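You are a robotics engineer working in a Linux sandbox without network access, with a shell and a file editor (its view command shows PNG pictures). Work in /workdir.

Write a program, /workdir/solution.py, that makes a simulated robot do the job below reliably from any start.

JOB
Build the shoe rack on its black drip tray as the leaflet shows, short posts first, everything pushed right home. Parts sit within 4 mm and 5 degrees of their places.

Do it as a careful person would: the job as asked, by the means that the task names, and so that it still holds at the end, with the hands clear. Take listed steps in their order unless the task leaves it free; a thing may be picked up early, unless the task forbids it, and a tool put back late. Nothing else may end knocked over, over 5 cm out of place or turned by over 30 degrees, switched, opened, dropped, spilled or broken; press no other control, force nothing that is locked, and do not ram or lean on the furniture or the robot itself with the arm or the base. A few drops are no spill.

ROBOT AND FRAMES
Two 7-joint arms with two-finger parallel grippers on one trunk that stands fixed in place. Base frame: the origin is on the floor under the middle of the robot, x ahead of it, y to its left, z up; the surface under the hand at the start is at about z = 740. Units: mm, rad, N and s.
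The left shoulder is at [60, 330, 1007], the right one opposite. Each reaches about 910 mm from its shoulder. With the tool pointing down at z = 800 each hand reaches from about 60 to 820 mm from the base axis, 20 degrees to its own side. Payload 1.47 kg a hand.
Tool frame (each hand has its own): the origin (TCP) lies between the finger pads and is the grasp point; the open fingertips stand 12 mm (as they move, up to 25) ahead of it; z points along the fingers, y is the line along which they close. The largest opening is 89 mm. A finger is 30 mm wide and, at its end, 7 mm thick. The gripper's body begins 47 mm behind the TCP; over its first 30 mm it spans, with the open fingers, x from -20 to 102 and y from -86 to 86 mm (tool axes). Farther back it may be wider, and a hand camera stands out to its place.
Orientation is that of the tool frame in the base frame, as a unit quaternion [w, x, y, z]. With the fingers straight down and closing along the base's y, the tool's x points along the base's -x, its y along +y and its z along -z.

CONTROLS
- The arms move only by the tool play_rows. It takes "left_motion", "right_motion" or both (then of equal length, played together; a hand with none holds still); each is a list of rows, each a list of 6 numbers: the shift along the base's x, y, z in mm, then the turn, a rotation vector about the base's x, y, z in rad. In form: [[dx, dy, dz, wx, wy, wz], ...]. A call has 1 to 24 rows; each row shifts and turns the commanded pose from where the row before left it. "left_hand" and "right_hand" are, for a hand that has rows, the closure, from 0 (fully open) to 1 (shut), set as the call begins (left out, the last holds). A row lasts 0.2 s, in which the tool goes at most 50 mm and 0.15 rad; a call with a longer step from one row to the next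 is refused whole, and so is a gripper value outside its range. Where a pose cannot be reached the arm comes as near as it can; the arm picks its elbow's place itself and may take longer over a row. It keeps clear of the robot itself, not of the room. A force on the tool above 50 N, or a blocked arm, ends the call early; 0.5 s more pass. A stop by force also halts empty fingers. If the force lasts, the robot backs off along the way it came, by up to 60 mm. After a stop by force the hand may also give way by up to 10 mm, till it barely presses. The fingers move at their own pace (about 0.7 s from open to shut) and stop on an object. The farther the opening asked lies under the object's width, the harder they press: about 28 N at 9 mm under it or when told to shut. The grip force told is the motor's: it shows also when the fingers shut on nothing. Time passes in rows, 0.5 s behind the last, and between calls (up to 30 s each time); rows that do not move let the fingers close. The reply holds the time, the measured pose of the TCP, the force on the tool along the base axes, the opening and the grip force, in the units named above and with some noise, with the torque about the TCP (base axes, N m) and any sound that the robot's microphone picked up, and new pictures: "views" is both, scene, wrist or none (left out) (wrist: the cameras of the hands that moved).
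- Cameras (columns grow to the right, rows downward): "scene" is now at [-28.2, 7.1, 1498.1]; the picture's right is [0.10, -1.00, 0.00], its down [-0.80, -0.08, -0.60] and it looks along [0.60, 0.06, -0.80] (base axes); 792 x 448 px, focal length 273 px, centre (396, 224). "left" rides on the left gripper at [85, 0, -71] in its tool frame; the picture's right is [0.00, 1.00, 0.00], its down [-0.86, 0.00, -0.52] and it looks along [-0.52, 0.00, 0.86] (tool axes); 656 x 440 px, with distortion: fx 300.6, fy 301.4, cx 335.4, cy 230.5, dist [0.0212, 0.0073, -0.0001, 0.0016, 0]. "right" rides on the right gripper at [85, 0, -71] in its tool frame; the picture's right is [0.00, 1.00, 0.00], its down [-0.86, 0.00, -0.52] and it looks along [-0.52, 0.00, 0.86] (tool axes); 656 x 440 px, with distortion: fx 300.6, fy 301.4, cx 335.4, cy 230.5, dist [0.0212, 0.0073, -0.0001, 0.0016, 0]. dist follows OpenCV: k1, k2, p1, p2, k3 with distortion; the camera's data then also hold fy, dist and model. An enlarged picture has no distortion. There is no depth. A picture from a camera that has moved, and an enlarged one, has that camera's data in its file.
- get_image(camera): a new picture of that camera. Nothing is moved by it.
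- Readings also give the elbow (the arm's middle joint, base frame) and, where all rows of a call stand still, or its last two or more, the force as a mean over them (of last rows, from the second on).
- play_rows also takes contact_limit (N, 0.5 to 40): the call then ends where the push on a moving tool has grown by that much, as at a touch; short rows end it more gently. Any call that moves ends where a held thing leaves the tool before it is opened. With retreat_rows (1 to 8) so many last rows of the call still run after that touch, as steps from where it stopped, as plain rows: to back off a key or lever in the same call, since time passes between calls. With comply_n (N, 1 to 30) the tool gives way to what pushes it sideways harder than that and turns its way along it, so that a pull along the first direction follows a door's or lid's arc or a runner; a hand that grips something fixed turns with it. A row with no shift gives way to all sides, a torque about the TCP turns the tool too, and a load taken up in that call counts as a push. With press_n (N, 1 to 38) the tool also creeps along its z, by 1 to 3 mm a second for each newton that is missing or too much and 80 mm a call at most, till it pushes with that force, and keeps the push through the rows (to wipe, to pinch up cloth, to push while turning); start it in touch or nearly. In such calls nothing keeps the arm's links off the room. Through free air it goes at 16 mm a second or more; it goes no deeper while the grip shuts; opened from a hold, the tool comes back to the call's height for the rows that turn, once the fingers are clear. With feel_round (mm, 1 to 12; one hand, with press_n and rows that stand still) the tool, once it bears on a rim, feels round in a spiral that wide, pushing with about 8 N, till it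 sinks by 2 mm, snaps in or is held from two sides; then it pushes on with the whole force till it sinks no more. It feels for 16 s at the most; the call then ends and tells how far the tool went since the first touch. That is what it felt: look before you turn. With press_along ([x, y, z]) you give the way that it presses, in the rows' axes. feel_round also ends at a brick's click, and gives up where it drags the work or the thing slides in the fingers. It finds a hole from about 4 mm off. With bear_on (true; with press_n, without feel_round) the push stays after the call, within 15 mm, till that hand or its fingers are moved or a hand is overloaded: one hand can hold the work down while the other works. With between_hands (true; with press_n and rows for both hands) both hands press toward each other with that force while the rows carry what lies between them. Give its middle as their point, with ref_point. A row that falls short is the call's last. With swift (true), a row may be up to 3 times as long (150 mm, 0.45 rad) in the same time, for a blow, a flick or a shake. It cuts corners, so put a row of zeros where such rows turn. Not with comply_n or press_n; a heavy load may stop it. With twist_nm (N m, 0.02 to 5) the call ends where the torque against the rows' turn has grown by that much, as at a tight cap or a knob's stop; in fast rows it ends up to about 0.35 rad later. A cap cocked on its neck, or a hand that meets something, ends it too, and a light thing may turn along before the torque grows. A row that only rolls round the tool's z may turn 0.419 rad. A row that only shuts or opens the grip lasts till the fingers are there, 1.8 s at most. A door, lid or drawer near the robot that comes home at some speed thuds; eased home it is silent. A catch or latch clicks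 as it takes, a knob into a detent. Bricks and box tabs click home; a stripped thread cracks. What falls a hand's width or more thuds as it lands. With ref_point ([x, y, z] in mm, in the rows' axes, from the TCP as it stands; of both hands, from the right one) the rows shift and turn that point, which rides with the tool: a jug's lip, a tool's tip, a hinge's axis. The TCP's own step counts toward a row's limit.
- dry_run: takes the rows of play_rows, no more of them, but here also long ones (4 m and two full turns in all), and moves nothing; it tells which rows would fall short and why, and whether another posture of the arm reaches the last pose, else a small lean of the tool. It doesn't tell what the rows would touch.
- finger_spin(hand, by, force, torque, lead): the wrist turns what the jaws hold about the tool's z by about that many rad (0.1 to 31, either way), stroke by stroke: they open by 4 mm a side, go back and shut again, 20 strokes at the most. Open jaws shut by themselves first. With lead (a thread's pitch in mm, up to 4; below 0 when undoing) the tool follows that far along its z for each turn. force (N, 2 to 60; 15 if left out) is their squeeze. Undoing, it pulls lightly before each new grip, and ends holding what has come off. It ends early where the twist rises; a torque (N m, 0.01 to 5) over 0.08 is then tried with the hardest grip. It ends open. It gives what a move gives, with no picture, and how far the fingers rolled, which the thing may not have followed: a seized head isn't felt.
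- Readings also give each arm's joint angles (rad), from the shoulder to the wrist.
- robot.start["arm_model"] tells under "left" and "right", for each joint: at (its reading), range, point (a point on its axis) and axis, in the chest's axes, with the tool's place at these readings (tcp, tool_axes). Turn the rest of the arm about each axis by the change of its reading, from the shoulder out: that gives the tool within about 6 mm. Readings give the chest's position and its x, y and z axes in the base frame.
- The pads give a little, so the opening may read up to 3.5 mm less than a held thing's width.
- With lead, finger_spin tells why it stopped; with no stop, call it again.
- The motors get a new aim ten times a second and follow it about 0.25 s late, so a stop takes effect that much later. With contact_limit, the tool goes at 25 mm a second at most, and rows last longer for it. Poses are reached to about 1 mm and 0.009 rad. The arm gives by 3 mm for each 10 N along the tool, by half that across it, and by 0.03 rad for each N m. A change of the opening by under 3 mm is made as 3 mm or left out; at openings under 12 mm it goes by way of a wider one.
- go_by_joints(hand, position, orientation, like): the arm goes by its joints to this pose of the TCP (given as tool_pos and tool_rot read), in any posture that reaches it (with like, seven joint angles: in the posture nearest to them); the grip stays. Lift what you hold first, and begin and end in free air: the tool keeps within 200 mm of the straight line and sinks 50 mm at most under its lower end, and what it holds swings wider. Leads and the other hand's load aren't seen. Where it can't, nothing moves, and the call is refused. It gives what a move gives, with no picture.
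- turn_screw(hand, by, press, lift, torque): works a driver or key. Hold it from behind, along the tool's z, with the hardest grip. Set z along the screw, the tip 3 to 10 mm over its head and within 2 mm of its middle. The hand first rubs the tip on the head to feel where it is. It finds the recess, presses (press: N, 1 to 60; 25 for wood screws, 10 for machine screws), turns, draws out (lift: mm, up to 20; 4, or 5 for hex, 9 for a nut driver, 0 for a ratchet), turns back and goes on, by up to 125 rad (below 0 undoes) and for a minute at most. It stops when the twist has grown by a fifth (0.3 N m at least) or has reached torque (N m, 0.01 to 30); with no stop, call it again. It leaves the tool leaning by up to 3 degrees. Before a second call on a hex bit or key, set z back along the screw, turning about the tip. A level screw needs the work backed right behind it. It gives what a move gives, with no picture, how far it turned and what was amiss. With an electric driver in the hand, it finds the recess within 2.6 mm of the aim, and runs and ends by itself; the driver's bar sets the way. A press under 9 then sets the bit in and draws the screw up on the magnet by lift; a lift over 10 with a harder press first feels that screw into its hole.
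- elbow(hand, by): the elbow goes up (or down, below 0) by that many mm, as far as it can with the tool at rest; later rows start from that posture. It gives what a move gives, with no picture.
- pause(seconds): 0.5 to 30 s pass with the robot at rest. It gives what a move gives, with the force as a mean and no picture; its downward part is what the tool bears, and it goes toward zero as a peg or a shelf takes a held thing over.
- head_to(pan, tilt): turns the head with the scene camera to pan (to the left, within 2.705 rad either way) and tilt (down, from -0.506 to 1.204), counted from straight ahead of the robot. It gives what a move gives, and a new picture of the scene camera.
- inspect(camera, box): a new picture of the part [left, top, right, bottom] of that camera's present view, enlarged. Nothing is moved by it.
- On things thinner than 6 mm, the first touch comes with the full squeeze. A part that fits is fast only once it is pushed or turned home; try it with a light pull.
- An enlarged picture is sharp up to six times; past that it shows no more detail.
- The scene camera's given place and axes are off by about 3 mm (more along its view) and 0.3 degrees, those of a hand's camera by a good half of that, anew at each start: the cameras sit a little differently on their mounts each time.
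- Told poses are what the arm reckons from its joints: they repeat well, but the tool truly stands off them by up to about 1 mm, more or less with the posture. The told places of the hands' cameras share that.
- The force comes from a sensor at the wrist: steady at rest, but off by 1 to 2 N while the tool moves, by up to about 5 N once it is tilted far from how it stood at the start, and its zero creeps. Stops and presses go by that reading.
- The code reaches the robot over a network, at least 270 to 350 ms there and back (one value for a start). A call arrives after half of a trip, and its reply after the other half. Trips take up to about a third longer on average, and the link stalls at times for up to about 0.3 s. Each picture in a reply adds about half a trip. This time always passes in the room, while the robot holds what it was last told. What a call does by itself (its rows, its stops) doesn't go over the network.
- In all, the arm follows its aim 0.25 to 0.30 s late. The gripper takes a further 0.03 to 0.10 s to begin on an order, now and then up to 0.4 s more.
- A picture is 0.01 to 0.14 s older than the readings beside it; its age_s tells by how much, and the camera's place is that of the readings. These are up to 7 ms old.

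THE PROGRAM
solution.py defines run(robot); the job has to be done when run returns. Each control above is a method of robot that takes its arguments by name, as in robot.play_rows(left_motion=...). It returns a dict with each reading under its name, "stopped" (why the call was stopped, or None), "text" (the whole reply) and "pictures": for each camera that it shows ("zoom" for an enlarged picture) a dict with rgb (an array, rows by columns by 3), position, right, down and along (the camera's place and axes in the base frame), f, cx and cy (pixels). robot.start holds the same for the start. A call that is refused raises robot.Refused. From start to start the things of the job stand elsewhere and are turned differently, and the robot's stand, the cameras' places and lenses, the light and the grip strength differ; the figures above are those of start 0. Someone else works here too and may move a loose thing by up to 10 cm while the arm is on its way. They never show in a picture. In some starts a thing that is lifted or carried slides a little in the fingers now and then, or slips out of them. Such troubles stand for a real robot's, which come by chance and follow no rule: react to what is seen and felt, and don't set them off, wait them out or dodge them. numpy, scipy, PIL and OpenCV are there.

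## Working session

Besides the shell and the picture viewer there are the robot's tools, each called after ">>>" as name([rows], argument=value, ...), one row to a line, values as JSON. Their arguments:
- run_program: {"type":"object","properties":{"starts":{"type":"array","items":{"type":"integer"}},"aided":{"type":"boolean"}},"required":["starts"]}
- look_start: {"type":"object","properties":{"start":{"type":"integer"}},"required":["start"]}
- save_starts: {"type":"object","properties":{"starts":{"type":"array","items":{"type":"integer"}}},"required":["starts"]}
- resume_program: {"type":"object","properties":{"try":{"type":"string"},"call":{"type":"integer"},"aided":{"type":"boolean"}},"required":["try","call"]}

Start 0 reads:
clock: 0.0
left_tool_pos: [428.6, 173.6, 1074.3]
left_tool_rot: [0.0, 0.0, 1.0, 0.0]
left_force: [0.0, 0.0, 0.0]
left_torque: [0.0, 0.0, 0.0]
left_finger_gap: 88.8
left_gripper_force: 0.2
left_joint angles: [0.682, -0.274, -0.243, 2.007, -0.066, 1.401, -2.681]
left_elbow: [43.9, 358.9, 1302.9]
right_tool_pos: [412.0, -211.3, 1033.3]
right_tool_rot: [0.001, -0.001, 1.0, 0.0]
right_force: [0.0, 0.0, 0.0]
right_torque: [0.0, 0.0, 0.0]
right_finger_gap: 88.8
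right_gripper_force: 0.1
right_joint angles: [1.391, -0.602, -0.833, 2.19, -0.44, 1.401, -2.409]
right_elbow: [74.1, -471.9, 1267.9]
chest position: [-0.1, 0.1, 1006.8]
chest axes: [[1.0, 0.0004, 0.0], [-0.0004, 1.0, 0.0], [0.0, 0.0, 1.0]]
head pan, tilt: [0.096, 0.927]
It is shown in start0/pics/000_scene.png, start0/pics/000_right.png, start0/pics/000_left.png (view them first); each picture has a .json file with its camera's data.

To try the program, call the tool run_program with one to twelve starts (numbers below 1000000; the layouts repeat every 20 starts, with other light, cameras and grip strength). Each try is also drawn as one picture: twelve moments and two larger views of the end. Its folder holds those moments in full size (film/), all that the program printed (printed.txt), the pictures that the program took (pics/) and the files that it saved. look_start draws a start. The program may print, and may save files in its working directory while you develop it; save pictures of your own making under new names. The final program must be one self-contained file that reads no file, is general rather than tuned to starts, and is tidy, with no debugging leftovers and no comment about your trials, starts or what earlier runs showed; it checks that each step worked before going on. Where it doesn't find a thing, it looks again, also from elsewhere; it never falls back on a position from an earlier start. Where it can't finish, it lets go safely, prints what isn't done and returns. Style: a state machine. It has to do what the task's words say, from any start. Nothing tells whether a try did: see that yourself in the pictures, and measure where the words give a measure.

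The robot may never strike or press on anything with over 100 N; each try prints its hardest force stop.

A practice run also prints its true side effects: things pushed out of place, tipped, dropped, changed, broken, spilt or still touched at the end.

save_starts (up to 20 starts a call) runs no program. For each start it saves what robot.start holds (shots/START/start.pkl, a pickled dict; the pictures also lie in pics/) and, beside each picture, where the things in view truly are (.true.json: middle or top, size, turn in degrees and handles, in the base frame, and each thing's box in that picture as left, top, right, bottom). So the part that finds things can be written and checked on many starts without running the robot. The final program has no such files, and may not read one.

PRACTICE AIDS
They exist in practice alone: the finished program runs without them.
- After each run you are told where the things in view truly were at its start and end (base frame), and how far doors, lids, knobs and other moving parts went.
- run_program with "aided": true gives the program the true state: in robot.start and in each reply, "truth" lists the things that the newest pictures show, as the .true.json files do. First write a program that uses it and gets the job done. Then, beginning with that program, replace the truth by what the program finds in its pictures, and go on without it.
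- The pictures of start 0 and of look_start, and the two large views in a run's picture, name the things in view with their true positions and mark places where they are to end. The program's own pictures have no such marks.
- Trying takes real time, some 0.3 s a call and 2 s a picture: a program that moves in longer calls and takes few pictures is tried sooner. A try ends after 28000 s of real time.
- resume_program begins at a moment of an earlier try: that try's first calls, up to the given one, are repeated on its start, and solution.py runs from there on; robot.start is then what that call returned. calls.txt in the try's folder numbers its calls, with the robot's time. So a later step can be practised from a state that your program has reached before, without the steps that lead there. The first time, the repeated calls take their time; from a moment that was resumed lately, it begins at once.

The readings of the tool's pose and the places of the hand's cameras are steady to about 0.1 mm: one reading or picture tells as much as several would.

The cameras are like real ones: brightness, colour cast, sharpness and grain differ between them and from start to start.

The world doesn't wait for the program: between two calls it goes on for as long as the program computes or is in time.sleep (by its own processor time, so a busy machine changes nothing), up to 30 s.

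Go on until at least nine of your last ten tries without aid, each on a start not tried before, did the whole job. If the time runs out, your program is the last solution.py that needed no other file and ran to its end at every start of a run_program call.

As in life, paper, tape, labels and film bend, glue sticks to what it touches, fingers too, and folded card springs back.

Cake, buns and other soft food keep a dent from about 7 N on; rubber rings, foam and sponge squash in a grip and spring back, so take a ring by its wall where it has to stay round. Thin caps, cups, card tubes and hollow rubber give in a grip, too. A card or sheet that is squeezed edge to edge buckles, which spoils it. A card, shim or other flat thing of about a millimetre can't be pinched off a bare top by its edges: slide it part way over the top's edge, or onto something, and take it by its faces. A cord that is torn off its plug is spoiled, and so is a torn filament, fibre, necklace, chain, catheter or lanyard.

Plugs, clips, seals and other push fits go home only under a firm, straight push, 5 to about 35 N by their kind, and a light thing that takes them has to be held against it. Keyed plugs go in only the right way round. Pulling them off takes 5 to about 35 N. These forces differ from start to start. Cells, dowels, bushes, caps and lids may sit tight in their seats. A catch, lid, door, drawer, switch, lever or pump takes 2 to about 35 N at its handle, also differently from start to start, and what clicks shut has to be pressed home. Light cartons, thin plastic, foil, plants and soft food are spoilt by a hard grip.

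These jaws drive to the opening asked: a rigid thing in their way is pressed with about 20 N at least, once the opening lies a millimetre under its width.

```bash
cd /workdir; ls -laR . | head -50; cat start0/pics/*.json; nproc; free -g; python3 -V
```

```text
.:
total 16
drwxr-xr-x  4 agent agent 4096 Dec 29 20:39 .
drwxr-xr-x 22 root  root  4096 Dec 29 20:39 ..
drwxr-xr-x  2 agent agent 4096 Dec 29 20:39 pics
drwxr-xr-x  3 agent agent 4096 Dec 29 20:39 start0

./pics:
total 8
drwxr-xr-x 2 agent agent 4096 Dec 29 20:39 .
drwxr-xr-x 4 agent agent 4096 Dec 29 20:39 ..

./start0:
total 12
drwxr-xr-x 3 agent agent 4096 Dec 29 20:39 .
drwxr-xr-x 4 agent agent 4096 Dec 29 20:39 ..
drwxr-xr-x 2 agent agent 4096 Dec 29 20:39 pics

./start0/pics:
total 1376
drwxr-xr-x 2 agent agent   4096 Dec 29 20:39 .
drwxr-xr-x 3 agent agent   4096 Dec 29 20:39 ..
-rw-r--r-- 1 agent agent    272 Jan  1  1970 000_left.json
-rw-r--r-- 1 agent agent 476950 Jan  1  1970 000_left.png
-rw-r--r-- 1 agent agent    272 Jan  1  1970 000_right.json
-rw-r--r-- 1 agent agent 384192 Jan  1  1970 000_right.png
-rw-r--r-- 1 agent agent    193 Jan  1  1970 000_scene.json
-rw-r--r-- 1 agent agent 521540 Jan  1  1970 000_scene.png
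{"position": [344.9, 174.0, 1145.6], "right": [-0.0012, 1.0, -0.0005], "down": [0.8563, 0.0012, 0.5166], "along": [0.5166, 0.0002, -0.8563], "f": 300.6, "cx": 335.4, "cy": 230.5, "fy": 301.4, "dist": [0.0212, 0.0073, -0.0001, 0.0016, 0], "model": "radial", "age_s": 0.048}{"position": [327.3, -210.7, 1103.7], "right": [-0.0015, 1.0, -0.0009], "down": [0.855, 0.0018, 0.5186], "along": [0.5186, -0.0001, -0.855], "f": 300.6, "cx": 335.4, "cy": 230.5, "fy": 301.4, "dist": [0.0212, 0.0073, -0.0001, 0.0016, 0], "model": "radial", "age_s": 0.039}{"position": [-28.2, 7.1, 1498.1], "right": [0.0967, -0.9953, 0.0], "down": [-0.7957, -0.0773, -0.6008], "along": [0.598, 0.0581, -0.7994], "f": 273.4, "cx": 396.0, "cy": 224.0, "age_s": 0.023}2
               total        used        free      shared  buff/cache   available
Mem:               3           0           3           0           0           3
Swap:              0           0           0
Python 3.13.15
```

View /workdir/start0/pics/000_scene.png

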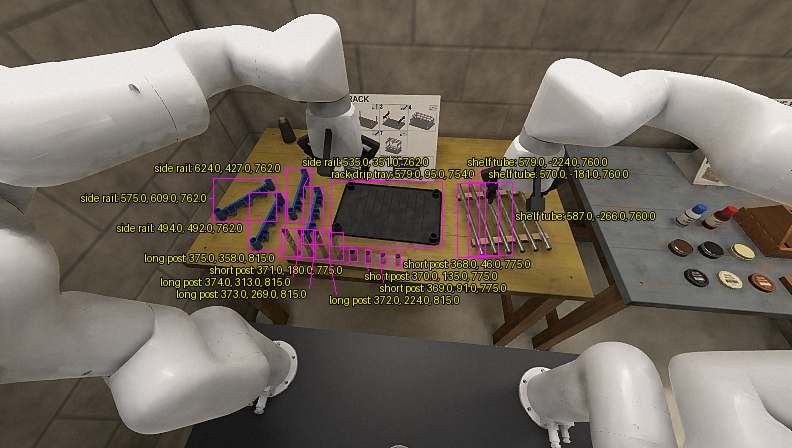

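View /workdir/start0/pics/000_right.png

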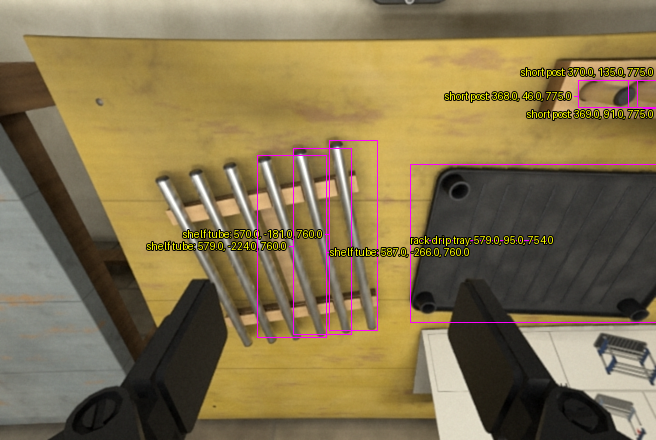

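View /workdir/start0/pics/000_left.png

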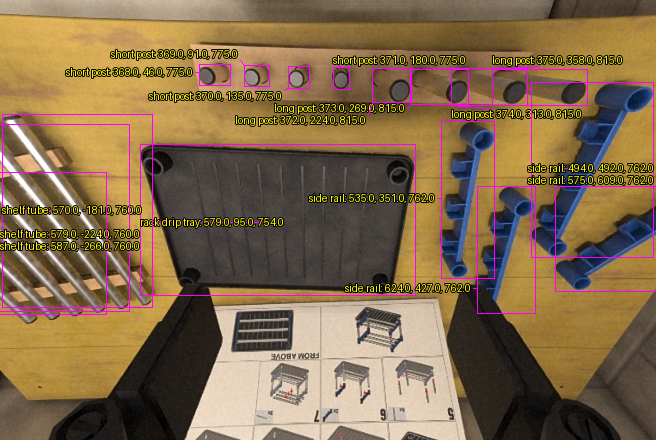

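>>> save_starts(starts=[0,1,2,3,4,5,6,7,8,9,10,11,12,13,14,15,16,17,18,19])

```text
shots/0: start.pkl, pics/000_scene.true.json, pics/000_right.true.json, pics/000_left.true.json
shots/1: start.pkl, pics/000_scene.true.json, pics/000_right.true.json, pics/000_left.true.json
shots/2: start.pkl, pics/000_scene.true.json, pics/000_right.true.json, pics/000_left.true.json
shots/3: start.pkl, pics/000_scene.true.json, pics/000_right.true.json, pics/000_left.true.json
shots/4: start.pkl, pics/000_scene.true.json, pics/000_right.true.json, pics/000_left.true.json
shots/5: start.pkl, pics/000_scene.true.json, pics/000_right.true.json, pics/000_left.true.json
shots/6: start.pkl, pics/000_scene.true.json, pics/000_right.true.json, pics/000_left.true.json
shots/7: start.pkl, pics/000_scene.true.json, pics/000_right.true.json, pics/000_left.true.json
shots/8: start.pkl, pics/000_scene.true.json, pics/000_right.true.json, pics/000_left.true.json
shots/9: start.pkl, pics/000_scene.true.json, pics/000_right.true.json, pics/000_left.true.json
shots/10: start.pkl, pics/000_scene.true.json, pics/000_right.true.json, pics/000_left.true.json
shots/11: start.pkl, pics/000_scene.true.json, pics/000_right.true.json, pics/000_left.true.json
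shots/12: start.pkl, pics/000_scene.true.json, pics/000_right.true.json, pics/000_left.true.json
shots/13: start.pkl, pics/000_scene.true.json, pics/000_right.true.json, pics/000_left.true.json
shots/14: start.pkl, pics/000_scene.true.json, pics/000_right.true.json, pics/000_left.true.json
shots/15: start.pkl, pics/000_scene.true.json, pics/000_right.true.json, pics/000_left.true.json
shots/16: start.pkl, pics/000_scene.true.json, pics/000_right.true.json, pics/000_left.true.json
shots/17: start.pkl, pics/000_scene.true.json, pics/000_right.true.json, pics/000_left.true.json
shots/18: start.pkl, pics/000_scene.true.json, pics/000_right.true.json, pics/000_left.true.json
shots/19: start.pkl, pics/000_scene.true.json, pics/000_right.true.json, pics/000_left.true.json
```

```bash
cd /workdir; ls -R shots/0; for f in shots/0/pics/*.true.json; do echo $f; cat $f; echo; done; python3 -c "
import pickle
s=pickle.load(open('shots/0/start.pkl','rb'))
for k,v in s.items():
    if k=='pictures':
        for c,p in v.items(): print(c,{a:(b if a!='rgb' else b.shape) for a,b in p.items()})
    else: print(k,repr(v))
"; pip list 2>/dev/null
```

```text
shots/0:
pics
start.pkl

shots/0/pics:
000_left.json
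000_left.png
000_left.true.json
000_right.json
000_right.png
000_right.true.json
000_scene.json
000_scene.png
000_scene.true.json
shots/0/pics/000_left.true.json
{"time_s": 0.0, "things": [{"name": "rack drip tray", "centre": [579.0, 95.0, 754.0], "size": [365.0, 240.0, 28.0], "yaw": -92.0, "tilt": 0, "foot_top_z": [740.0, 768.0], "box": [140, 144, 415, 295]}, {"name": "short post", "centre": [371.0, 180.0, 775.0], "size": [16.0, 16.0, 70.0], "yaw": -91.0, "tilt": 0, "foot_top_z": [740.0, 810.0], "box": [333, 67, 349, 89]}, {"name": "short post", "centre": [370.0, 135.0, 775.0], "size": [16.0, 16.0, 70.0], "yaw": -91.0, "tilt": 0, "foot_top_z": [740.0, 810.0], "box": [288, 66, 309, 88]}, {"name": "short post", "centre": [369.0, 91.0, 775.0], "size": [16.0, 16.0, 70.0], "yaw": -91.0, "tilt": 0, "foot_top_z": [740.0, 810.0], "box": [244, 65, 269, 86]}, {"name": "short post", "centre": [368.0, 46.0, 775.0], "size": [16.0, 16.0, 70.0], "yaw": -91.0, "tilt": 0, "foot_top_z": [740.0, 810.0], "box": [199, 64, 230, 85]}, {"name": "side rail", "centre": [535.0, 351.0, 762.0], "size": [35.0, 221.0, 44.0], "yaw": -86.0, "tilt": 0, "foot_top_z": [740.0, 784.0], "box": [441, 121, 494, 278]}, {"name": "side rail", "centre": [624.0, 427.0, 762.0], "size": [35.0, 221.0, 44.0], "yaw": -86.0, "tilt": 0, "foot_top_z": [740.0, 784.0], "box": [477, 186, 535, 313]}, {"name": "shelf tube", "centre": [570.0, -181.0, 760.0], "size": [310.0, 16.0, 16.0], "yaw": 11.0, "tilt": 9, "foot_top_z": [751.0, 769.0], "box": [2, 114, 152, 307]}, {"name": "shelf tube", "centre": [579.0, -224.0, 760.0], "size": [310.0, 16.0, 16.0], "yaw": 11.0, "tilt": 9, "foot_top_z": [751.0, 769.0], "box": [-12, 124, 129, 311]}, {"name": "shelf tube", "centre": [587.0, -266.0, 760.0], "size": [310.0, 16.0, 16.0], "yaw": 11.0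, "tilt": 9, "foot_top_z": [751.0, 769.0], "box": [-11, 172, 106, 314]}, {"name": "long post", "centre": [375.0, 358.0, 815.0], "size": [16.0, 16.0, 150.0], "yaw": -91.0, "tilt": 0, "foot_top_z": [740.0, 890.0], "box": [492, 69, 587, 105]}, {"name": "long post", "centre": [374.0, 313.0, 815.0], "size": [16.0, 16.0, 150.0], "yaw": -91.0, "tilt": 0, "foot_top_z": [740.0, 890.0], "box": [451, 68, 527, 105]}, {"name": "long post", "centre": [373.0, 269.0, 815.0], "size": [16.0, 16.0, 150.0], "yaw": -91.0, "tilt": 0, "foot_top_z": [740.0, 890.0], "box": [411, 69, 468, 104]}, {"name": "long post", "centre": [372.0, 224.0, 815.0], "size": [16.0, 16.0, 150.0], "yaw": -91.0, "tilt": 0, "foot_top_z": [740.0, 890.0], "box": [372, 68, 410, 102]}, {"name": "side rail", "centre": [494.0, 492.0, 762.0], "size": [35.0, 221.0, 44.0], "yaw": -92.0, "tilt": 0, "foot_top_z": [740.0, 784.0], "box": [531, 82, 653, 257]}, {"name": "side rail", "centre": [575.0, 609.0, 762.0], "size": [35.0, 221.0, 44.0], "yaw": -128.0, "tilt": 0, "foot_top_z": [740.0, 784.0], "box": [555, 186, 685, 291]}]}
shots/0/pics/000_right.true.json
{"time_s": 0.0, "things": [{"name": "rack drip tray", "centre": [579.0, 95.0, 754.0], "size": [365.0, 240.0, 28.0], "yaw": -92.0, "tilt": 0, "foot_top_z": [740.0, 768.0], "box": [410, 164, 686, 322]}, {"name": "short post", "centre": [371.0, 180.0, 775.0], "size": [16.0, 16.0, 70.0], "yaw": -91.0, "tilt": 0, "foot_top_z": [740.0, 810.0]}, {"name": "short post", "centre": [370.0, 135.0, 775.0], "size": [16.0, 16.0, 70.0], "yaw": -91.0, "tilt": 0, "foot_top_z": [740.0, 810.0], "box": [677, 81, 688, 100]}, {"name": "short post", "centre": [369.0, 91.0, 775.0], "size": [16.0, 16.0, 70.0], "yaw": -91.0, "tilt": 0, "foot_top_z": [740.0, 810.0], "box": [628, 80, 688, 107]}, {"name":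 "short post", "centre": [368.0, 46.0, 775.0], "size": [16.0, 16.0, 70.0], "yaw": -91.0, "tilt": 0, "foot_top_z": [740.0, 810.0], "box": [578, 80, 637, 107]}, {"name": "side rail", "centre": [535.0, 351.0, 762.0], "size": [35.0, 221.0, 44.0], "yaw": -86.0, "tilt": 0, "foot_top_z": [740.0, 784.0]}, {"name": "side rail", "centre": [624.0, 427.0, 762.0], "size": [35.0, 221.0, 44.0], "yaw": -86.0, "tilt": 0, "foot_top_z": [740.0, 784.0]}, {"name": "shelf tube", "centre": [570.0, -181.0, 760.0], "size": [310.0, 16.0, 16.0], "yaw": 11.0, "tilt": 9, "foot_top_z": [751.0, 769.0], "box": [329, 140, 377, 330]}, {"name": "shelf tube", "centre": [579.0, -224.0, 760.0], "size": [310.0, 16.0, 16.0], "yaw": 11.0, "tilt": 9, "foot_top_z": [751.0, 769.0], "box": [293, 148, 351, 334]}, {"name": "shelf tube", "centre": [587.0, -266.0, 760.0], "size": [310.0, 16.0, 16.0], "yaw": 11.0, "tilt": 9, "foot_top_z": [751.0, 769.0], "box": [257, 155, 326, 337]}, {"name": "long post", "centre": [375.0, 358.0, 815.0], "size": [16.0, 16.0, 150.0], "yaw": -91.0, "tilt": 0, "foot_top_z": [740.0, 890.0]}, {"name": "long post", "centre": [374.0, 313.0, 815.0], "size": [16.0, 16.0, 150.0], "yaw": -91.0, "tilt": 0, "foot_top_z": [740.0, 890.0]}, {"name": "long post", "centre": [373.0, 269.0, 815.0], "size": [16.0, 16.0, 150.0], "yaw": -91.0, "tilt": 0, "foot_top_z": [740.0, 890.0]}, {"name": "long post", "centre": [372.0, 224.0, 815.0], "size": [16.0, 16.0, 150.0], "yaw": -91.0, "tilt": 0, "foot_top_z": [740.0, 890.0]}, {"name": "side rail", "centre": [494.0, 492.0, 762.0], "size": [35.0, 221.0, 44.0], "yaw": -92.0, "tilt": 0, "foot_top_z": [740.0, 784.0]}, {"name": "side rail", "centre": [575.0, 609.0, 762.0], "size": [35.0, 221.0, 44.0], "yaw": -128.0, "tilt": 0, "foot_top_z": [740.0, 784.0]}]}
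shots/0/pics/000_scene.true.json
{"time_s": 0.0, "things": [{"name": "rack drip tray", "centre": [579.0, 95.0, 754.0], "size": [365.0, 240.0, 28.0], "yaw": -92.0, "tilt": 0, "foot_top_z": [740.0, 768.0], "box": [331, 181, 442, 246]}, {"name": "short post", "centre": [371.0, 180.0, 775.0], "size": [16.0, 16.0, 70.0], "yaw": -91.0, "tilt": 0, "foot_top_z": [740.0, 810.0], "box": [349, 249, 357, 261]}, {"name": "short post", "centre": [370.0, 135.0, 775.0], "size": [16.0, 16.0, 70.0], "yaw": -91.0, "tilt": 0, "foot_top_z": [740.0, 810.0], "box": [365, 250, 371, 263]}, {"name": "short post", "centre": [369.0, 91.0, 775.0], "size": [16.0, 16.0, 70.0], "yaw": -91.0, "tilt": 0, "foot_top_z": [740.0, 810.0], "box": [380, 252, 386, 264]}, {"name": "short post", "centre": [368.0, 46.0, 775.0], "size": [16.0, 16.0, 70.0], "yaw": -91.0, "tilt": 0, "foot_top_z": [740.0, 810.0], "box": [395, 253, 400, 266]}, {"name": "side rail", "centre": [535.0, 351.0, 762.0], "size": [35.0, 221.0, 44.0], "yaw": -86.0, "tilt": 0, "foot_top_z": [740.0, 784.0], "box": [303, 186, 323, 244]}, {"name": "side rail", "centre": [624.0, 427.0, 762.0], "size": [35.0, 221.0, 44.0], "yaw": -86.0, "tilt": 0, "foot_top_z": [740.0, 784.0], "box": [287, 168, 310, 221]}, {"name": "shelf tube", "centre": [570.0, -181.0, 760.0], "size": [310.0, 16.0, 16.0], "yaw": 11.0, "tilt": 9, "foot_top_z": [751.0, 769.0], "box": [457, 183, 485, 257]}, {"name": "shelf tube", "centre": [579.0, -224.0, 760.0], "size": [310.0, 16.0, 16.0], "yaw": 11.0, "tilt": 9, "foot_top_z": [751.0, 769.0], "box": [468, 182, 498, 256]}, {"name": "shelf tube", "centre": [587.0, -266.0, 760.0], "size": [310.0, 16.0, 16.0], "yaw": 11.0, "tilt": 9, "foot_top_z": [751.0, 769.0], "box": [479, 182, 512, 255]}, {"name": "long post", "centre": [375.0, 358.0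, 815.0], "size": [16.0, 16.0, 150.0], "yaw": -91.0, "tilt": 0, "foot_top_z": [740.0, 890.0], "box": [281, 228, 301, 256]}, {"name": "long post", "centre": [374.0, 313.0, 815.0], "size": [16.0, 16.0, 150.0], "yaw": -91.0, "tilt": 0, "foot_top_z": [740.0, 890.0], "box": [297, 229, 315, 257]}, {"name": "long post", "centre": [373.0, 269.0, 815.0], "size": [16.0, 16.0, 150.0], "yaw": -91.0, "tilt": 0, "foot_top_z": [740.0, 890.0], "box": [313, 230, 329, 259]}, {"name": "long post", "centre": [372.0, 224.0, 815.0], "size": [16.0, 16.0, 150.0], "yaw": -91.0, "tilt": 0, "foot_top_z": [740.0, 890.0], "box": [329, 232, 343, 260]}, {"name": "side rail", "centre": [494.0, 492.0, 762.0], "size": [35.0, 221.0, 44.0], "yaw": -92.0, "tilt": 0, "foot_top_z": [740.0, 784.0], "box": [249, 192, 285, 251]}, {"name": "side rail", "centre": [575.0, 609.0, 762.0], "size": [35.0, 221.0, 44.0], "yaw": -128.0, "tilt": 0, "foot_top_z": [740.0, 784.0], "box": [213, 178, 276, 221]}]}
stopped None
text 'clock: 0.0\nleft_tool_pos: [428.6, 173.6, 1074.3]\nleft_tool_rot: [0.0, 0.0, 1.0, 0.0]\nleft_force: [0.0, 0.0, 0.0]\nleft_torque: [0.0, 0.0, 0.0]\nleft_finger_gap: 88.8\nleft_gripper_force: 0.2\nleft_joint angles: [0.682, -0.274, -0.243, 2.007, -0.066, 1.401, -2.681]\nleft_elbow: [43.9, 358.9, 1302.9]\nright_tool_pos: [412.0, -211.3, 1033.3]\nright_tool_rot: [0.001, -0.001, 1.0, 0.0]\nright_force: [0.0, 0.0, 0.0]\nright_torque: [0.0, 0.0, 0.0]\nright_finger_gap: 88.8\nright_gripper_force: 0.1\nright_joint angles: [1.391, -0.602, -0.833, 2.19, -0.44, 1.401, -2.409]\nright_elbow: [74.1, -471.9, 1267.9]\nchest position: [-0.1, 0.1, 1006.8]\nchest axes: [[1.0, 0.0004, 0.0], [-0.0004, 1.0, 0.0], [0.0, 0.0, 1.0]]\nhead pan, tilt: [0.096, 0.927]'
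clock 0.0
left_tool_pos [428.6, 173.6, 1074.3]
left_tool_rot [0.0, 0.0, 1.0, 0.0]
left_force [0.0, 0.0, 0.0]
left_torque [0.0, 0.0, 0.0]
left_finger_gap 88.8
left_gripper_force 0.2
left_joint angles [0.682, -0.274, -0.243, 2.007, -0.066, 1.401, -2.681]
left_elbow [43.9, 358.9, 1302.9]
right_tool_pos [412.0, -211.3, 1033.3]
right_tool_rot [0.001, -0.001, 1.0, 0.0]
right_force [0.0, 0.0, 0.0]
right_torque [0.0, 0.0, 0.0]
right_finger_gap 88.8
right_gripper_force 0.1
right_joint angles [1.391, -0.602, -0.833, 2.19, -0.44, 1.401, -2.409]
right_elbow [74.1, -471.9, 1267.9]
chest position [-0.1, 0.1, 1006.8]
chest axes [[1.0, 0.0004, 0.0], [-0.0004, 1.0, 0.0], [0.0, 0.0, 1.0]]
head pan, tilt [0.096, 0.927]
scene {'position': array([ -28.2,    7.1, 1498.1]), 'right': array([ 0.0967, -0.9953,  0.    ]), 'down': array([-0.7957, -0.0773, -0.6008]), 'along': array([ 0.598 ,  0.0581, -0.7994]), 'f': 273.4, 'cx': 396.0, 'cy': 224.0, 'age_s': 0.023, 'rgb': (448, 792, 3)}
right {'position': array([ 327.3, -210.7, 1103.7]), 'right': array([-1.5e-03,  1.0e+00, -9.0e-04]), 'down': array([0.855 , 0.0018, 0.5186]), 'along': array([ 5.186e-01, -1.000e-04, -8.550e-01]), 'f': 300.6, 'cx': 335.4, 'cy': 230.5, 'fy': 301.4, 'dist': array([ 0.0212,  0.0073, -0.0001,  0.0016,  0.    ]), 'model': 'radial', 'age_s': 0.039, 'rgb': (440, 656, 3)}
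left {'position': array([ 344.9,  174. , 1145.6]), 'right': array([-1.2e-03,  1.0e+00, -5.0e-04]), 'down': array([0.8563, 0.0012, 0.5166]), 'along': array([ 5.166e-01,  2.000e-04, -8.563e-01]), 'f': 300.6, 'cx': 335.4, 'cy': 230.5, 'fy': 301.4, 'dist': array([ 0.0212,  0.0073, -0.0001,  0.0016,  0.    ]), 'model': 'radial', 'age_s': 0.048, 'rgb': (440, 656, 3)}
arm_model {'left': {'at': [0.6833, -0.27384, -0.2419, 2.00695, -0.06562, 1.40167, -2.68013], 'range': [[-3.05433, 3.05433], [-2.02458, 2.05949], [-3.05433, 3.05433], [-0.05236, 3.15905], [-3.05433, 3.05433], [-1.65806, 3.10669], [-3.05433, 3.05433]], 'point': [[60.0, 330.0, 0.0], [60.0, 330.0, 0.0], [-1.4, 380.0, 282.1], [44.6, 358.8, 295.9], [360.9, 207.3, 314.3], [360.9, 207.3, 314.3], [428.9, 173.5, 217.2]], 'axis': [[0.0, 0.0, -1.0], [0.6313, 0.7755, 0.0], [0.2097, -0.1707, -0.9628], [0.434, 0.8986, -0.0648], [-0.8827, 0.4385, 0.1689], [0.4449, 0.8956, -0.0002], [0.0006, -0.0001, 1.0]], 'slides': [False, False, False, False, False, False, False], 'tcp': [428.8, 173.6, 67.4], 'tool_axes': [[-1.0, -0.0004, 0.0006], [-0.0004, 1.0, 0.0001], [-0.0006, 0.0001, -1.0]]}, 'right': {'at': [1.3905, -0.60214, -0.83235, 2.19021, -0.44017, 1.40098, -2.40873], 'range': [[-3.05433, 3.05433], [-2.02458, 2.05949], [-3.05433, 3.05433], [-0.05236, 3.15905], [-3.05433, 3.05433], [-1.65806, 3.10669], [-3.05433, 3.05433]], 'point': [[60.0, -330.0, 0.0], [60.0, -330.0, 0.0], [30.3, -493.3, 241.5], [73.7, -471.6, 261.5], [355.3, -262.1, 273.1], [355.3, -262.1, 273.1], [411.9, -211.3, 176.1]], 'axis': [[0.0, 0.0, 1.0], [-0.9838, 0.1793, 0.0], [-0.1015, -0.5572, 0.8242], [-0.5529, 0.7203, 0.4188], [0.7323, 0.6599, -0.1682], [-0.6696, 0.7427, -0.0013], [0.0015, -0.0004, -1.0]], 'slides': [False, False, False, False, False, False, False],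 'tcp': [412.1, -211.3, 26.3], 'tool_axes': [[-1.0, -0.0007, -0.0015], [-0.0007, 1.0, -0.0004], [0.0015, -0.0004, -1.0]]}}
```

```bash
cd /workdir; mkdir -p tmp; python3 -c "
import pickle, numpy as np, cv2
for g in range(4):
    ims=[]
    for i in range(g*5,g*5+5):
        s=pickle.load(open(f'shots/{i}/start.pkl','rb'))
        im=s['pictures']['scene']['rgb'][60:330,130:680].copy()
        cv2.putText(im,str(i),(5,25),0,1,(255,0,0),2)
        ims.append(im)
    ims.append(np.zeros_like(ims[0]))
    m=np.vstack([np.hstack(ims[k:k+2]) for k in (0,2,4)])
    cv2.imwrite(f'tmp/m{g}.png',cv2.resize(m,None,fx=1.5,fy=1.5,interpolation=cv2.INTER_CUBIC)[:,:,::-1])
"
python3 - <<'E'
import json,pickle
for i in range(20):
    s=pickle.load(open(f'/workdir/shots/{i}/start.pkl','rb'))
    print('==',i,s['left_tool_pos'],s['right_tool_pos'],s['chest position'],s['head pan, tilt'], s['pictures']['scene']['f'], s['pictures']['left']['f'])
    T={}
    for c in ('scene','left','right'):
        for t in json.load(open(f'/workdir/shots/{i}/pics/000_{c}.true.json'))['things']:
            T[(t['name'],tuple(t['centre']))]=t
    for n in sorted(set(k[0] for k in T)):
        L=[t for k,t in T.items() if k[0]==n]
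        print('  ',n,L[0]['size'],[(*[int(x) for x in t['centre']],int(t['yaw'])) for t in L])
E
```

```text
== 0 [428.6, 173.6, 1074.3] [412.0, -211.3, 1033.3] [-0.1, 0.1, 1006.8] [0.096, 0.927] 273.4 300.6
   long post [16.0, 16.0, 150.0] [(375, 358, 815, -91), (374, 313, 815, -91), (373, 269, 815, -91), (372, 224, 815, -91)]
   rack drip tray [365.0, 240.0, 28.0] [(579, 95, 754, -92)]
   shelf tube [310.0, 16.0, 16.0] [(570, -181, 760, 11), (579, -224, 760, 11), (587, -266, 760, 11)]
   short post [16.0, 16.0, 70.0] [(371, 180, 775, -91), (370, 135, 775, -91), (369, 91, 775, -91), (368, 46, 775, -91)]
   side rail [35.0, 221.0, 44.0] [(535, 351, 762, -86), (624, 427, 762, -86), (494, 492, 762, -92), (575, 609, 762, -128)]
== 1 [376.9, 105.9, 1065.1] [459.3, -327.1, 1021.2] [0.0, 0.0, 1007.1] [-0.08, 0.997] 316.5 300.6
   long post [16.0, 16.0, 150.0] [(305, 302, 815, -86), (308, 258, 815, -86), (311, 214, 815, -86), (314, 169, 815, -86)]
   rack drip tray [365.0, 240.0, 28.0] [(535, 3, 754, -96)]
   shelf tube [310.0, 16.0, 16.0] [(458, -265, 760, 1), (459, -308, 760, 1), (459, -351, 760, 1)]
   short post [16.0, 16.0, 70.0] [(317, 125, 775, -86), (320, 80, 775, -86), (323, 36, 775, -86), (326, -8, 775, -86)]
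   side rail [35.0, 221.0, 44.0] [(489, 248, 762, -85), (482, 309, 762, -90), (457, 392, 762, -92), (519, 459, 762, 87)]
== 2 [408.3, 217.0, 1083.1] [438.2, -149.5, 1056.6] [0.0, -0.1, 1007.0] [0.127, 1.016] 361.9 300.6
   long post [16.0, 16.0, 150.0] [(306, 390, 815, -94), (303, 345, 815, -94), (300, 301, 815, -94), (297, 256, 815, -94)]
   rack drip tray [365.0, 240.0, 28.0] [(485, 169, 754, -95)]
   shelf tube [310.0, 16.0, 16.0] [(481, -112, 760, -24), (464, -151, 760, -24), (446, -190, 760, -24)]
   short post [16.0, 16.0, 70.0] [(294, 212, 775, -94), (291, 168, 775, -94), (288, 123, 775, -94), (284, 79, 775, -94)]
   side rail [35.0, 221.0, 44.0] [(482, 395, 762, -90), (645, 456, 762, -88), (437, 515, 762, 90), (506, 643, 762, -62)]
== 3 [452.5, 97.6, 1042.9] [468.9, -257.7, 991.0] [-0.0, -0.0, 1007.1] [0.007, 0.988] 365.9 300.6
   long post [16.0, 16.0, 150.0] [(349, 326, 815, -95), (345, 282, 815, -95), (342, 238, 815, -95), (338, 193, 815, -95)]
   rack drip tray [365.0, 240.0, 28.0] [(531, 7, 754, -87)]
   shelf tube [310.0, 16.0, 16.0] [(462, -275, 760, 5), (466, -318, 760, 5), (470, -361, 760, 5)]
   short post [16.0, 16.0, 70.0] [(335, 149, 775, -95), (331, 105, 775, -95), (327, 60, 775, -95), (324, 16, 775, -95)]
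   side rail [35.0, 221.0, 44.0] [(515, 231, 762, -91), (552, 316, 762, -90), (551, 417, 762, -91), (397, 478, 762, 87)]
== 4 [439.0, 147.6, 1043.5] [367.5, -135.0, 1081.6] [-0.0, -0.1, 1007.1] [-0.028, 0.888] 320.3 300.6
   long post [16.0, 16.0, 150.0] [(436, 350, 815, -88), (437, 306, 815, -88), (439, 261, 815, -88), (440, 217, 815, -88)]
   rack drip tray [365.0, 240.0, 28.0] [(617, 64, 754, -88)]
   shelf tube [310.0, 16.0, 16.0] [(554, -215, 760, 7), (559, -257, 760, 7), (564, -300, 760, 7)]
   short post [16.0, 16.0, 70.0] [(441, 172, 775, -88), (442, 128, 775, -88), (443, 83, 775, -88), (445, 39, 775, -88)]
   side rail [35.0, 221.0, 44.0] [(608, 303, 762, -88), (652, 369, 762, -88), (551, 462, 762, -101), (682, 586, 762, -74)]
== 5 [468.0, 257.4, 993.4] [455.3, -661.8, 1079.1] [0.1, -0.0, 1006.8] [-0.016, 0.857] 325.1 300.6
   long post [16.0, 16.0, 150.0] [(475, 370, 815, -84), (480, 326, 815, -84), (484, 282, 815, -84), (488, 237, 815, -84)]
   rack drip tray [365.0, 240.0, 28.0] [(687, 124, 754, -91)]
   shelf tube [310.0, 16.0, 16.0] [(731, -110, 760, 5), (735, -153, 760, 5), (738, -196, 760, 5)]
   short post [16.0, 16.0, 70.0] [(493, 193, 775, -84), (497, 149, 775, -84), (501, 105, 775, -84), (506, 60, 775, -84)]
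   side rail [35.0, 221.0, 44.0] [(682, 346, 762, -90), (686, 419, 762, -88), (738, 505, 762, -82), (739, 622, 762, -76)]
== 6 [373.9, 273.1, 1085.1] [437.5, -150.7, 1035.4] [-0.1, 0.1, 1007.0] [0.225, 0.948] 281.0 300.6
   long post [16.0, 16.0, 150.0] [(376, 469, 815, -84), (380, 425, 815, -84), (385, 381, 815, -84), (389, 337, 815, -84)]
   rack drip tray [365.0, 240.0, 28.0] [(592, 162, 754, -90)]
   shelf tube [310.0, 16.0, 16.0] [(498, -96, 760, 11), (506, -139, 760, 11), (514, -181, 760, 11)]
   short post [16.0, 16.0, 70.0] [(394, 292, 775, -84), (398, 248, 775, -84), (403, 204, 775, -84), (407, 160, 775, -84)]
   side rail [35.0, 221.0, 44.0] [(627, 393, 762, -84), (599, 462, 762, -88), (529, 548, 762, -83), (476, 657, 762, -79)]
== 7 [488.0, 294.4, 983.5] [377.2, -105.1, 1076.4] [0.0, -0.1, 1006.8] [0.197, 0.897] 355.4 300.6
   long post [16.0, 16.0, 150.0] [(463, 335, 815, -98), (457, 291, 815, -98), (450, 247, 815, -98), (444, 203, 815, -98)]
   rack drip tray [365.0, 240.0, 28.0] [(658, 167, 754, -96)]
   shelf tube [310.0, 16.0, 16.0] [(658, -115, 760, -6), (654, -158, 760, -6), (650, -201, 760, -6)]
   short post [16.0, 16.0, 70.0] [(437, 159, 775, -98), (431, 115, 775, -98), (424, 71, 775, -98), (418, 27, 775, -98)]
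   side rail [35.0, 221.0, 44.0] [(625, 399, 762, -87), (669, 461, 762, -89), (684, 566, 762, -79), (503, 706, 762, 86)]
== 8 [452.8, 213.3, 1023.8] [404.7, -225.3, 1031.8] [0.2, -0.1, 1006.9] [0.124, 0.909] 271.5 300.6
   long post [16.0, 16.0, 150.0] [(379, 333, 815, -89), (380, 288, 815, -89), (380, 244, 815, -89), (381, 199, 815, -89)]
   rack drip tray [365.0, 240.0, 28.0] [(635, 88, 754, -91)]
   shelf tube [310.0, 16.0, 16.0] [(622, -171, 760, 9), (629, -214, 760, 9), (636, -256, 760, 9)]
   short post [16.0, 16.0, 70.0] [(381, 155, 775, -89), (382, 110, 775, -89), (383, 66, 775, -89), (383, 21, 775, -89)]
   side rail [35.0, 221.0, 44.0] [(604, 322, 762, -96), (588, 416, 762, -92), (601, 475, 762, -90), (546, 590, 762, -127)]
== 9 [444.6, 129.2, 994.1] [423.8, -186.6, 1062.6] [-0.2, -0.0, 1007.0] [0.044, 0.895] 339.5 300.6
   long post [16.0, 16.0, 150.0] [(422, 299, 815, -90), (422, 254, 815, -90), (422, 210, 815, -90), (422, 165, 815, -90)]
   rack drip tray [365.0, 240.0, 28.0] [(645, 98, 754, -94)]
   shelf tube [310.0, 16.0, 16.0] [(608, -149, 760, 2), (609, -192, 760, 2), (611, -235, 760, 2)]
   short post [16.0, 16.0, 70.0] [(422, 121, 775, -90), (422, 76, 775, -90), (422, 32, 775, -90), (422, -13, 775, -90)]
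   side rail [35.0, 221.0, 44.0] [(686, 338, 762, 81), (671, 459, 762, 79), (654, 645, 762, -96), (672, 565, 762, -88)]
== 10 [389.3, 45.8, 1058.0] [507.4, -406.9, 987.4] [-0.1, 0.1, 1007.0] [-0.059, 0.915] 341.1 300.6
   long post [16.0, 16.0, 150.0] [(428, 232, 815, -85), (432, 187, 815, -85), (436, 143, 815, -85), (440, 99, 815, -85)]
   rack drip tray [365.0, 240.0, 28.0] [(675, 4, 754, -89)]
   shelf tube [310.0, 16.0, 16.0] [(504, -268, 760, 14), (515, -310, 760, 14), (525, -351, 760, 14)]
   short post [16.0, 16.0, 70.0] [(443, 54, 775, -85), (447, 10, 775, -85), (451, -34, 775, -85), (455, -79, 775, -85)]
   side rail [35.0, 221.0, 44.0] [(610, 226, 762, -92), (637, 293, 762, -89), (735, 381, 762, -95), (519, 481, 762, -88)]
== 11 [437.5, 150.0, 1036.1] [384.9, -256.4, 1084.6] [-0.0, 0.1, 1007.0] [-0.056, 0.939] 303.3 300.6
   long post [16.0, 16.0, 150.0] [(384, 272, 815, -85), (388, 228, 815, -85), (392, 183, 815, -85), (396, 139, 815, -85)]
   rack drip tray [365.0, 240.0, 28.0] [(590, 40, 754, -88)]
   shelf tube [310.0, 16.0, 16.0] [(580, -201, 760, -5), (577, -243, 760, -5), (573, -286, 760, -5)]
   short post [16.0, 16.0, 70.0] [(400, 95, 775, -85), (404, 50, 775, -85), (408, 6, 775, -85), (412, -38, 775, -85)]
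   side rail [35.0, 221.0, 44.0] [(600, 276, 762, -81), (591, 346, 762, -90), (601, 449, 762, -82), (676, 565, 762, -102)]
== 12 [448.2, 118.8, 1037.4] [383.5, -260.1, 1084.4] [-0.0, 0.0, 1007.0] [0.059, 0.874] 351.5 300.6
   long post [16.0, 16.0, 150.0] [(461, 282, 815, -88), (462, 238, 815, -88), (464, 193, 815, -88), (466, 149, 815, -88)]
   rack drip tray [365.0, 240.0, 28.0] [(670, 11, 754, -87)]
   shelf tube [310.0, 16.0, 16.0] [(676, -277, 760, 18), (689, -318, 760, 18), (702, -359, 760, 18)]
   short post [16.0, 16.0, 70.0] [(468, 104, 775, -88), (470, 60, 775, -88), (472, 15, 775, -88), (473, -29, 775, -88)]
   side rail [35.0, 221.0, 44.0] [(655, 246, 762, -86), (631, 314, 762, -88), (631, 385, 762, -87), (556, 513, 762, -129)]
== 13 [451.4, 100.5, 977.8] [541.4, -273.8, 1009.7] [0.0, -0.1, 1007.0] [0.051, 0.956] 320.1 300.6
   long post [16.0, 16.0, 150.0] [(337, 278, 815, -86), (340, 234, 815, -86), (343, 189, 815, -86), (346, 145, 815, -86)]
   rack drip tray [365.0, 240.0, 28.0] [(530, 42, 754, -88)]
   shelf tube [310.0, 16.0, 16.0] [(555, -215, 760, 12), (564, -257, 760, 12), (574, -299, 760, 12)]
   short post [16.0, 16.0, 70.0] [(349, 101, 775, -86), (352, 56, 775, -86), (355, 12, 775, -86), (357, -33, 775, -86)]
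   side rail [35.0, 221.0, 44.0] [(535, 333, 762, -78), (566, 433, 762, 92), (550, 574, 762, 105), (489, 494, 762, -90)]
== 14 [378.1, 102.2, 1062.1] [431.2, -318.7, 1018.8] [0.2, 0.2, 1006.9] [0.031, 0.967] 287.4 300.6
   long post [16.0, 16.0, 150.0] [(364, 200, 815, -96), (359, 155, 815, -96), (355, 111, 815, -96), (350, 67, 815, -96)]
   rack drip tray [365.0, 240.0, 28.0] [(551, 53, 754, -92)]
   shelf tube [310.0, 16.0, 16.0] [(503, -201, 760, 10), (510, -244, 760, 10), (518, -286, 760, 10)]
   short post [16.0, 16.0, 70.0] [(346, 23, 775, -96), (342, -22, 775, -96), (337, -66, 775, -96), (333, -110, 775, -96)]
   side rail [35.0, 221.0, 44.0] [(575, 291, 762, -95), (518, 362, 762, -92), (493, 432, 762, -94), (594, 553, 762, -116)]
== 15 [582.1, 273.9, 982.7] [416.6, -200.1, 1012.9] [0.1, 0.1, 1007.3] [0.012, 0.913] 289.1 300.6
   long post [16.0, 16.0, 150.0] [(397, 356, 815, -91), (396, 312, 815, -91), (395, 267, 815, -91), (395, 223, 815, -91)]
   rack drip tray [365.0, 240.0, 28.0] [(582, 102, 754, -89)]
   shelf tube [310.0, 16.0, 16.0] [(582, -155, 760, -3), (580, -198, 760, -3), (577, -241, 760, -3)]
   short post [16.0, 16.0, 70.0] [(394, 178, 775, -91), (393, 134, 775, -91), (392, 89, 775, -91), (392, 45, 775, -91)]
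   side rail [35.0, 221.0, 44.0] [(587, 343, 762, -91), (595, 415, 762, -89), (526, 474, 762, -89), (522, 615, 762, 51)]
== 16 [444.8, 126.8, 1043.0] [424.1, -185.3, 1035.4] [-0.1, -0.1, 1007.0] [0.276, 0.993] 286.9 300.6
   long post [16.0, 16.0, 150.0] [(317, 246, 815, -84), (322, 202, 815, -84), (326, 157, 815, -84), (331, 113, 815, -84)]
   rack drip tray [365.0, 240.0, 28.0] [(586, 95, 754, -88)]
   shelf tube [310.0, 16.0, 16.0] [(465, -156, 760, 8), (471, -199, 760, 8), (477, -241, 760, 8)]
   short post [16.0, 16.0, 70.0] [(336, 69, 775, -84), (340, 25, 775, -84), (345, -20, 775, -84), (350, -64, 775, -84)]
   side rail [35.0, 221.0, 44.0] [(572, 339, 762, -101), (516, 425, 762, -89), (543, 497, 762, -79), (477, 644, 762, -113)]
== 17 [453.6, 93.1, 1022.0] [414.3, -205.8, 1066.2] [0.1, 0.2, 1007.2] [0.218, 1.028] 273.0 300.6
   long post [16.0, 16.0, 150.0] [(272, 302, 815, -89), (273, 257, 815, -89), (274, 213, 815, -89), (274, 168, 815, -89)]
   rack drip tray [365.0, 240.0, 28.0] [(499, 63, 754, -83)]
   shelf tube [310.0, 16.0, 16.0] [(474, -222, 760, -17), (461, -263, 760, -17), (448, -304, 760, -17)]
   short post [16.0, 16.0, 70.0] [(275, 124, 775, -89), (275, 79, 775, -89), (276, 35, 775, -89), (277, -10, 775, -89)]
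   side rail [35.0, 221.0, 44.0] [(487, 304, 762, -90), (303, 508, 762, 25), (510, 420, 762, -67), (637, 547, 762, 71)]
== 18 [477.0, 240.0, 985.5] [438.5, -148.0, 1050.8] [0.1, 0.0, 1007.0] [0.136, 0.913] 371.3 300.6
   long post [16.0, 16.0, 150.0] [(420, 338, 815, -95), (416, 294, 815, -95), (412, 249, 815, -95), (409, 205, 815, -95)]
   rack drip tray [365.0, 240.0, 28.0] [(610, 160, 754, -97)]
   shelf tube [310.0, 16.0, 16.0] [(649, -119, 760, -2), (647, -162, 760, -2), (645, -205, 760, -2)]
   short post [16.0, 16.0, 70.0] [(405, 161, 775, -95), (401, 116, 775, -95), (397, 72, 775, -95), (393, 28, 775, -95)]
   side rail [35.0, 221.0, 44.0] [(584, 403, 762, -87), (582, 459, 762, -90), (690, 554, 762, -98), (601, 655, 762, 78)]
== 19 [456.2, 75.4, 1033.4] [421.3, -327.6, 1022.1] [-0.0, 0.0, 1006.9] [0.044, 0.967] 306.0 300.6
   long post [16.0, 16.0, 150.0] [(337, 236, 815, -90), (337, 191, 815, -90), (337, 147, 815, -90), (337, 102, 815, -90)]
   rack drip tray [365.0, 240.0, 28.0] [(554, 10, 754, -77)]
   shelf tube [310.0, 16.0, 16.0] [(421, -264, 760, 14), (432, -306, 760, 14), (442, -348, 760, 14)]
   short post [16.0, 16.0, 70.0] [(337, 58, 775, -90), (338, 13, 775, -90), (338, -31, 775, -90), (338, -76, 775, -90)]
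   side rail [35.0, 221.0, 44.0] [(594, 397, 762, -96), (618, 488, 762, 103), (568, 257, 762, 88), (352, 469, 762, -179)]
```

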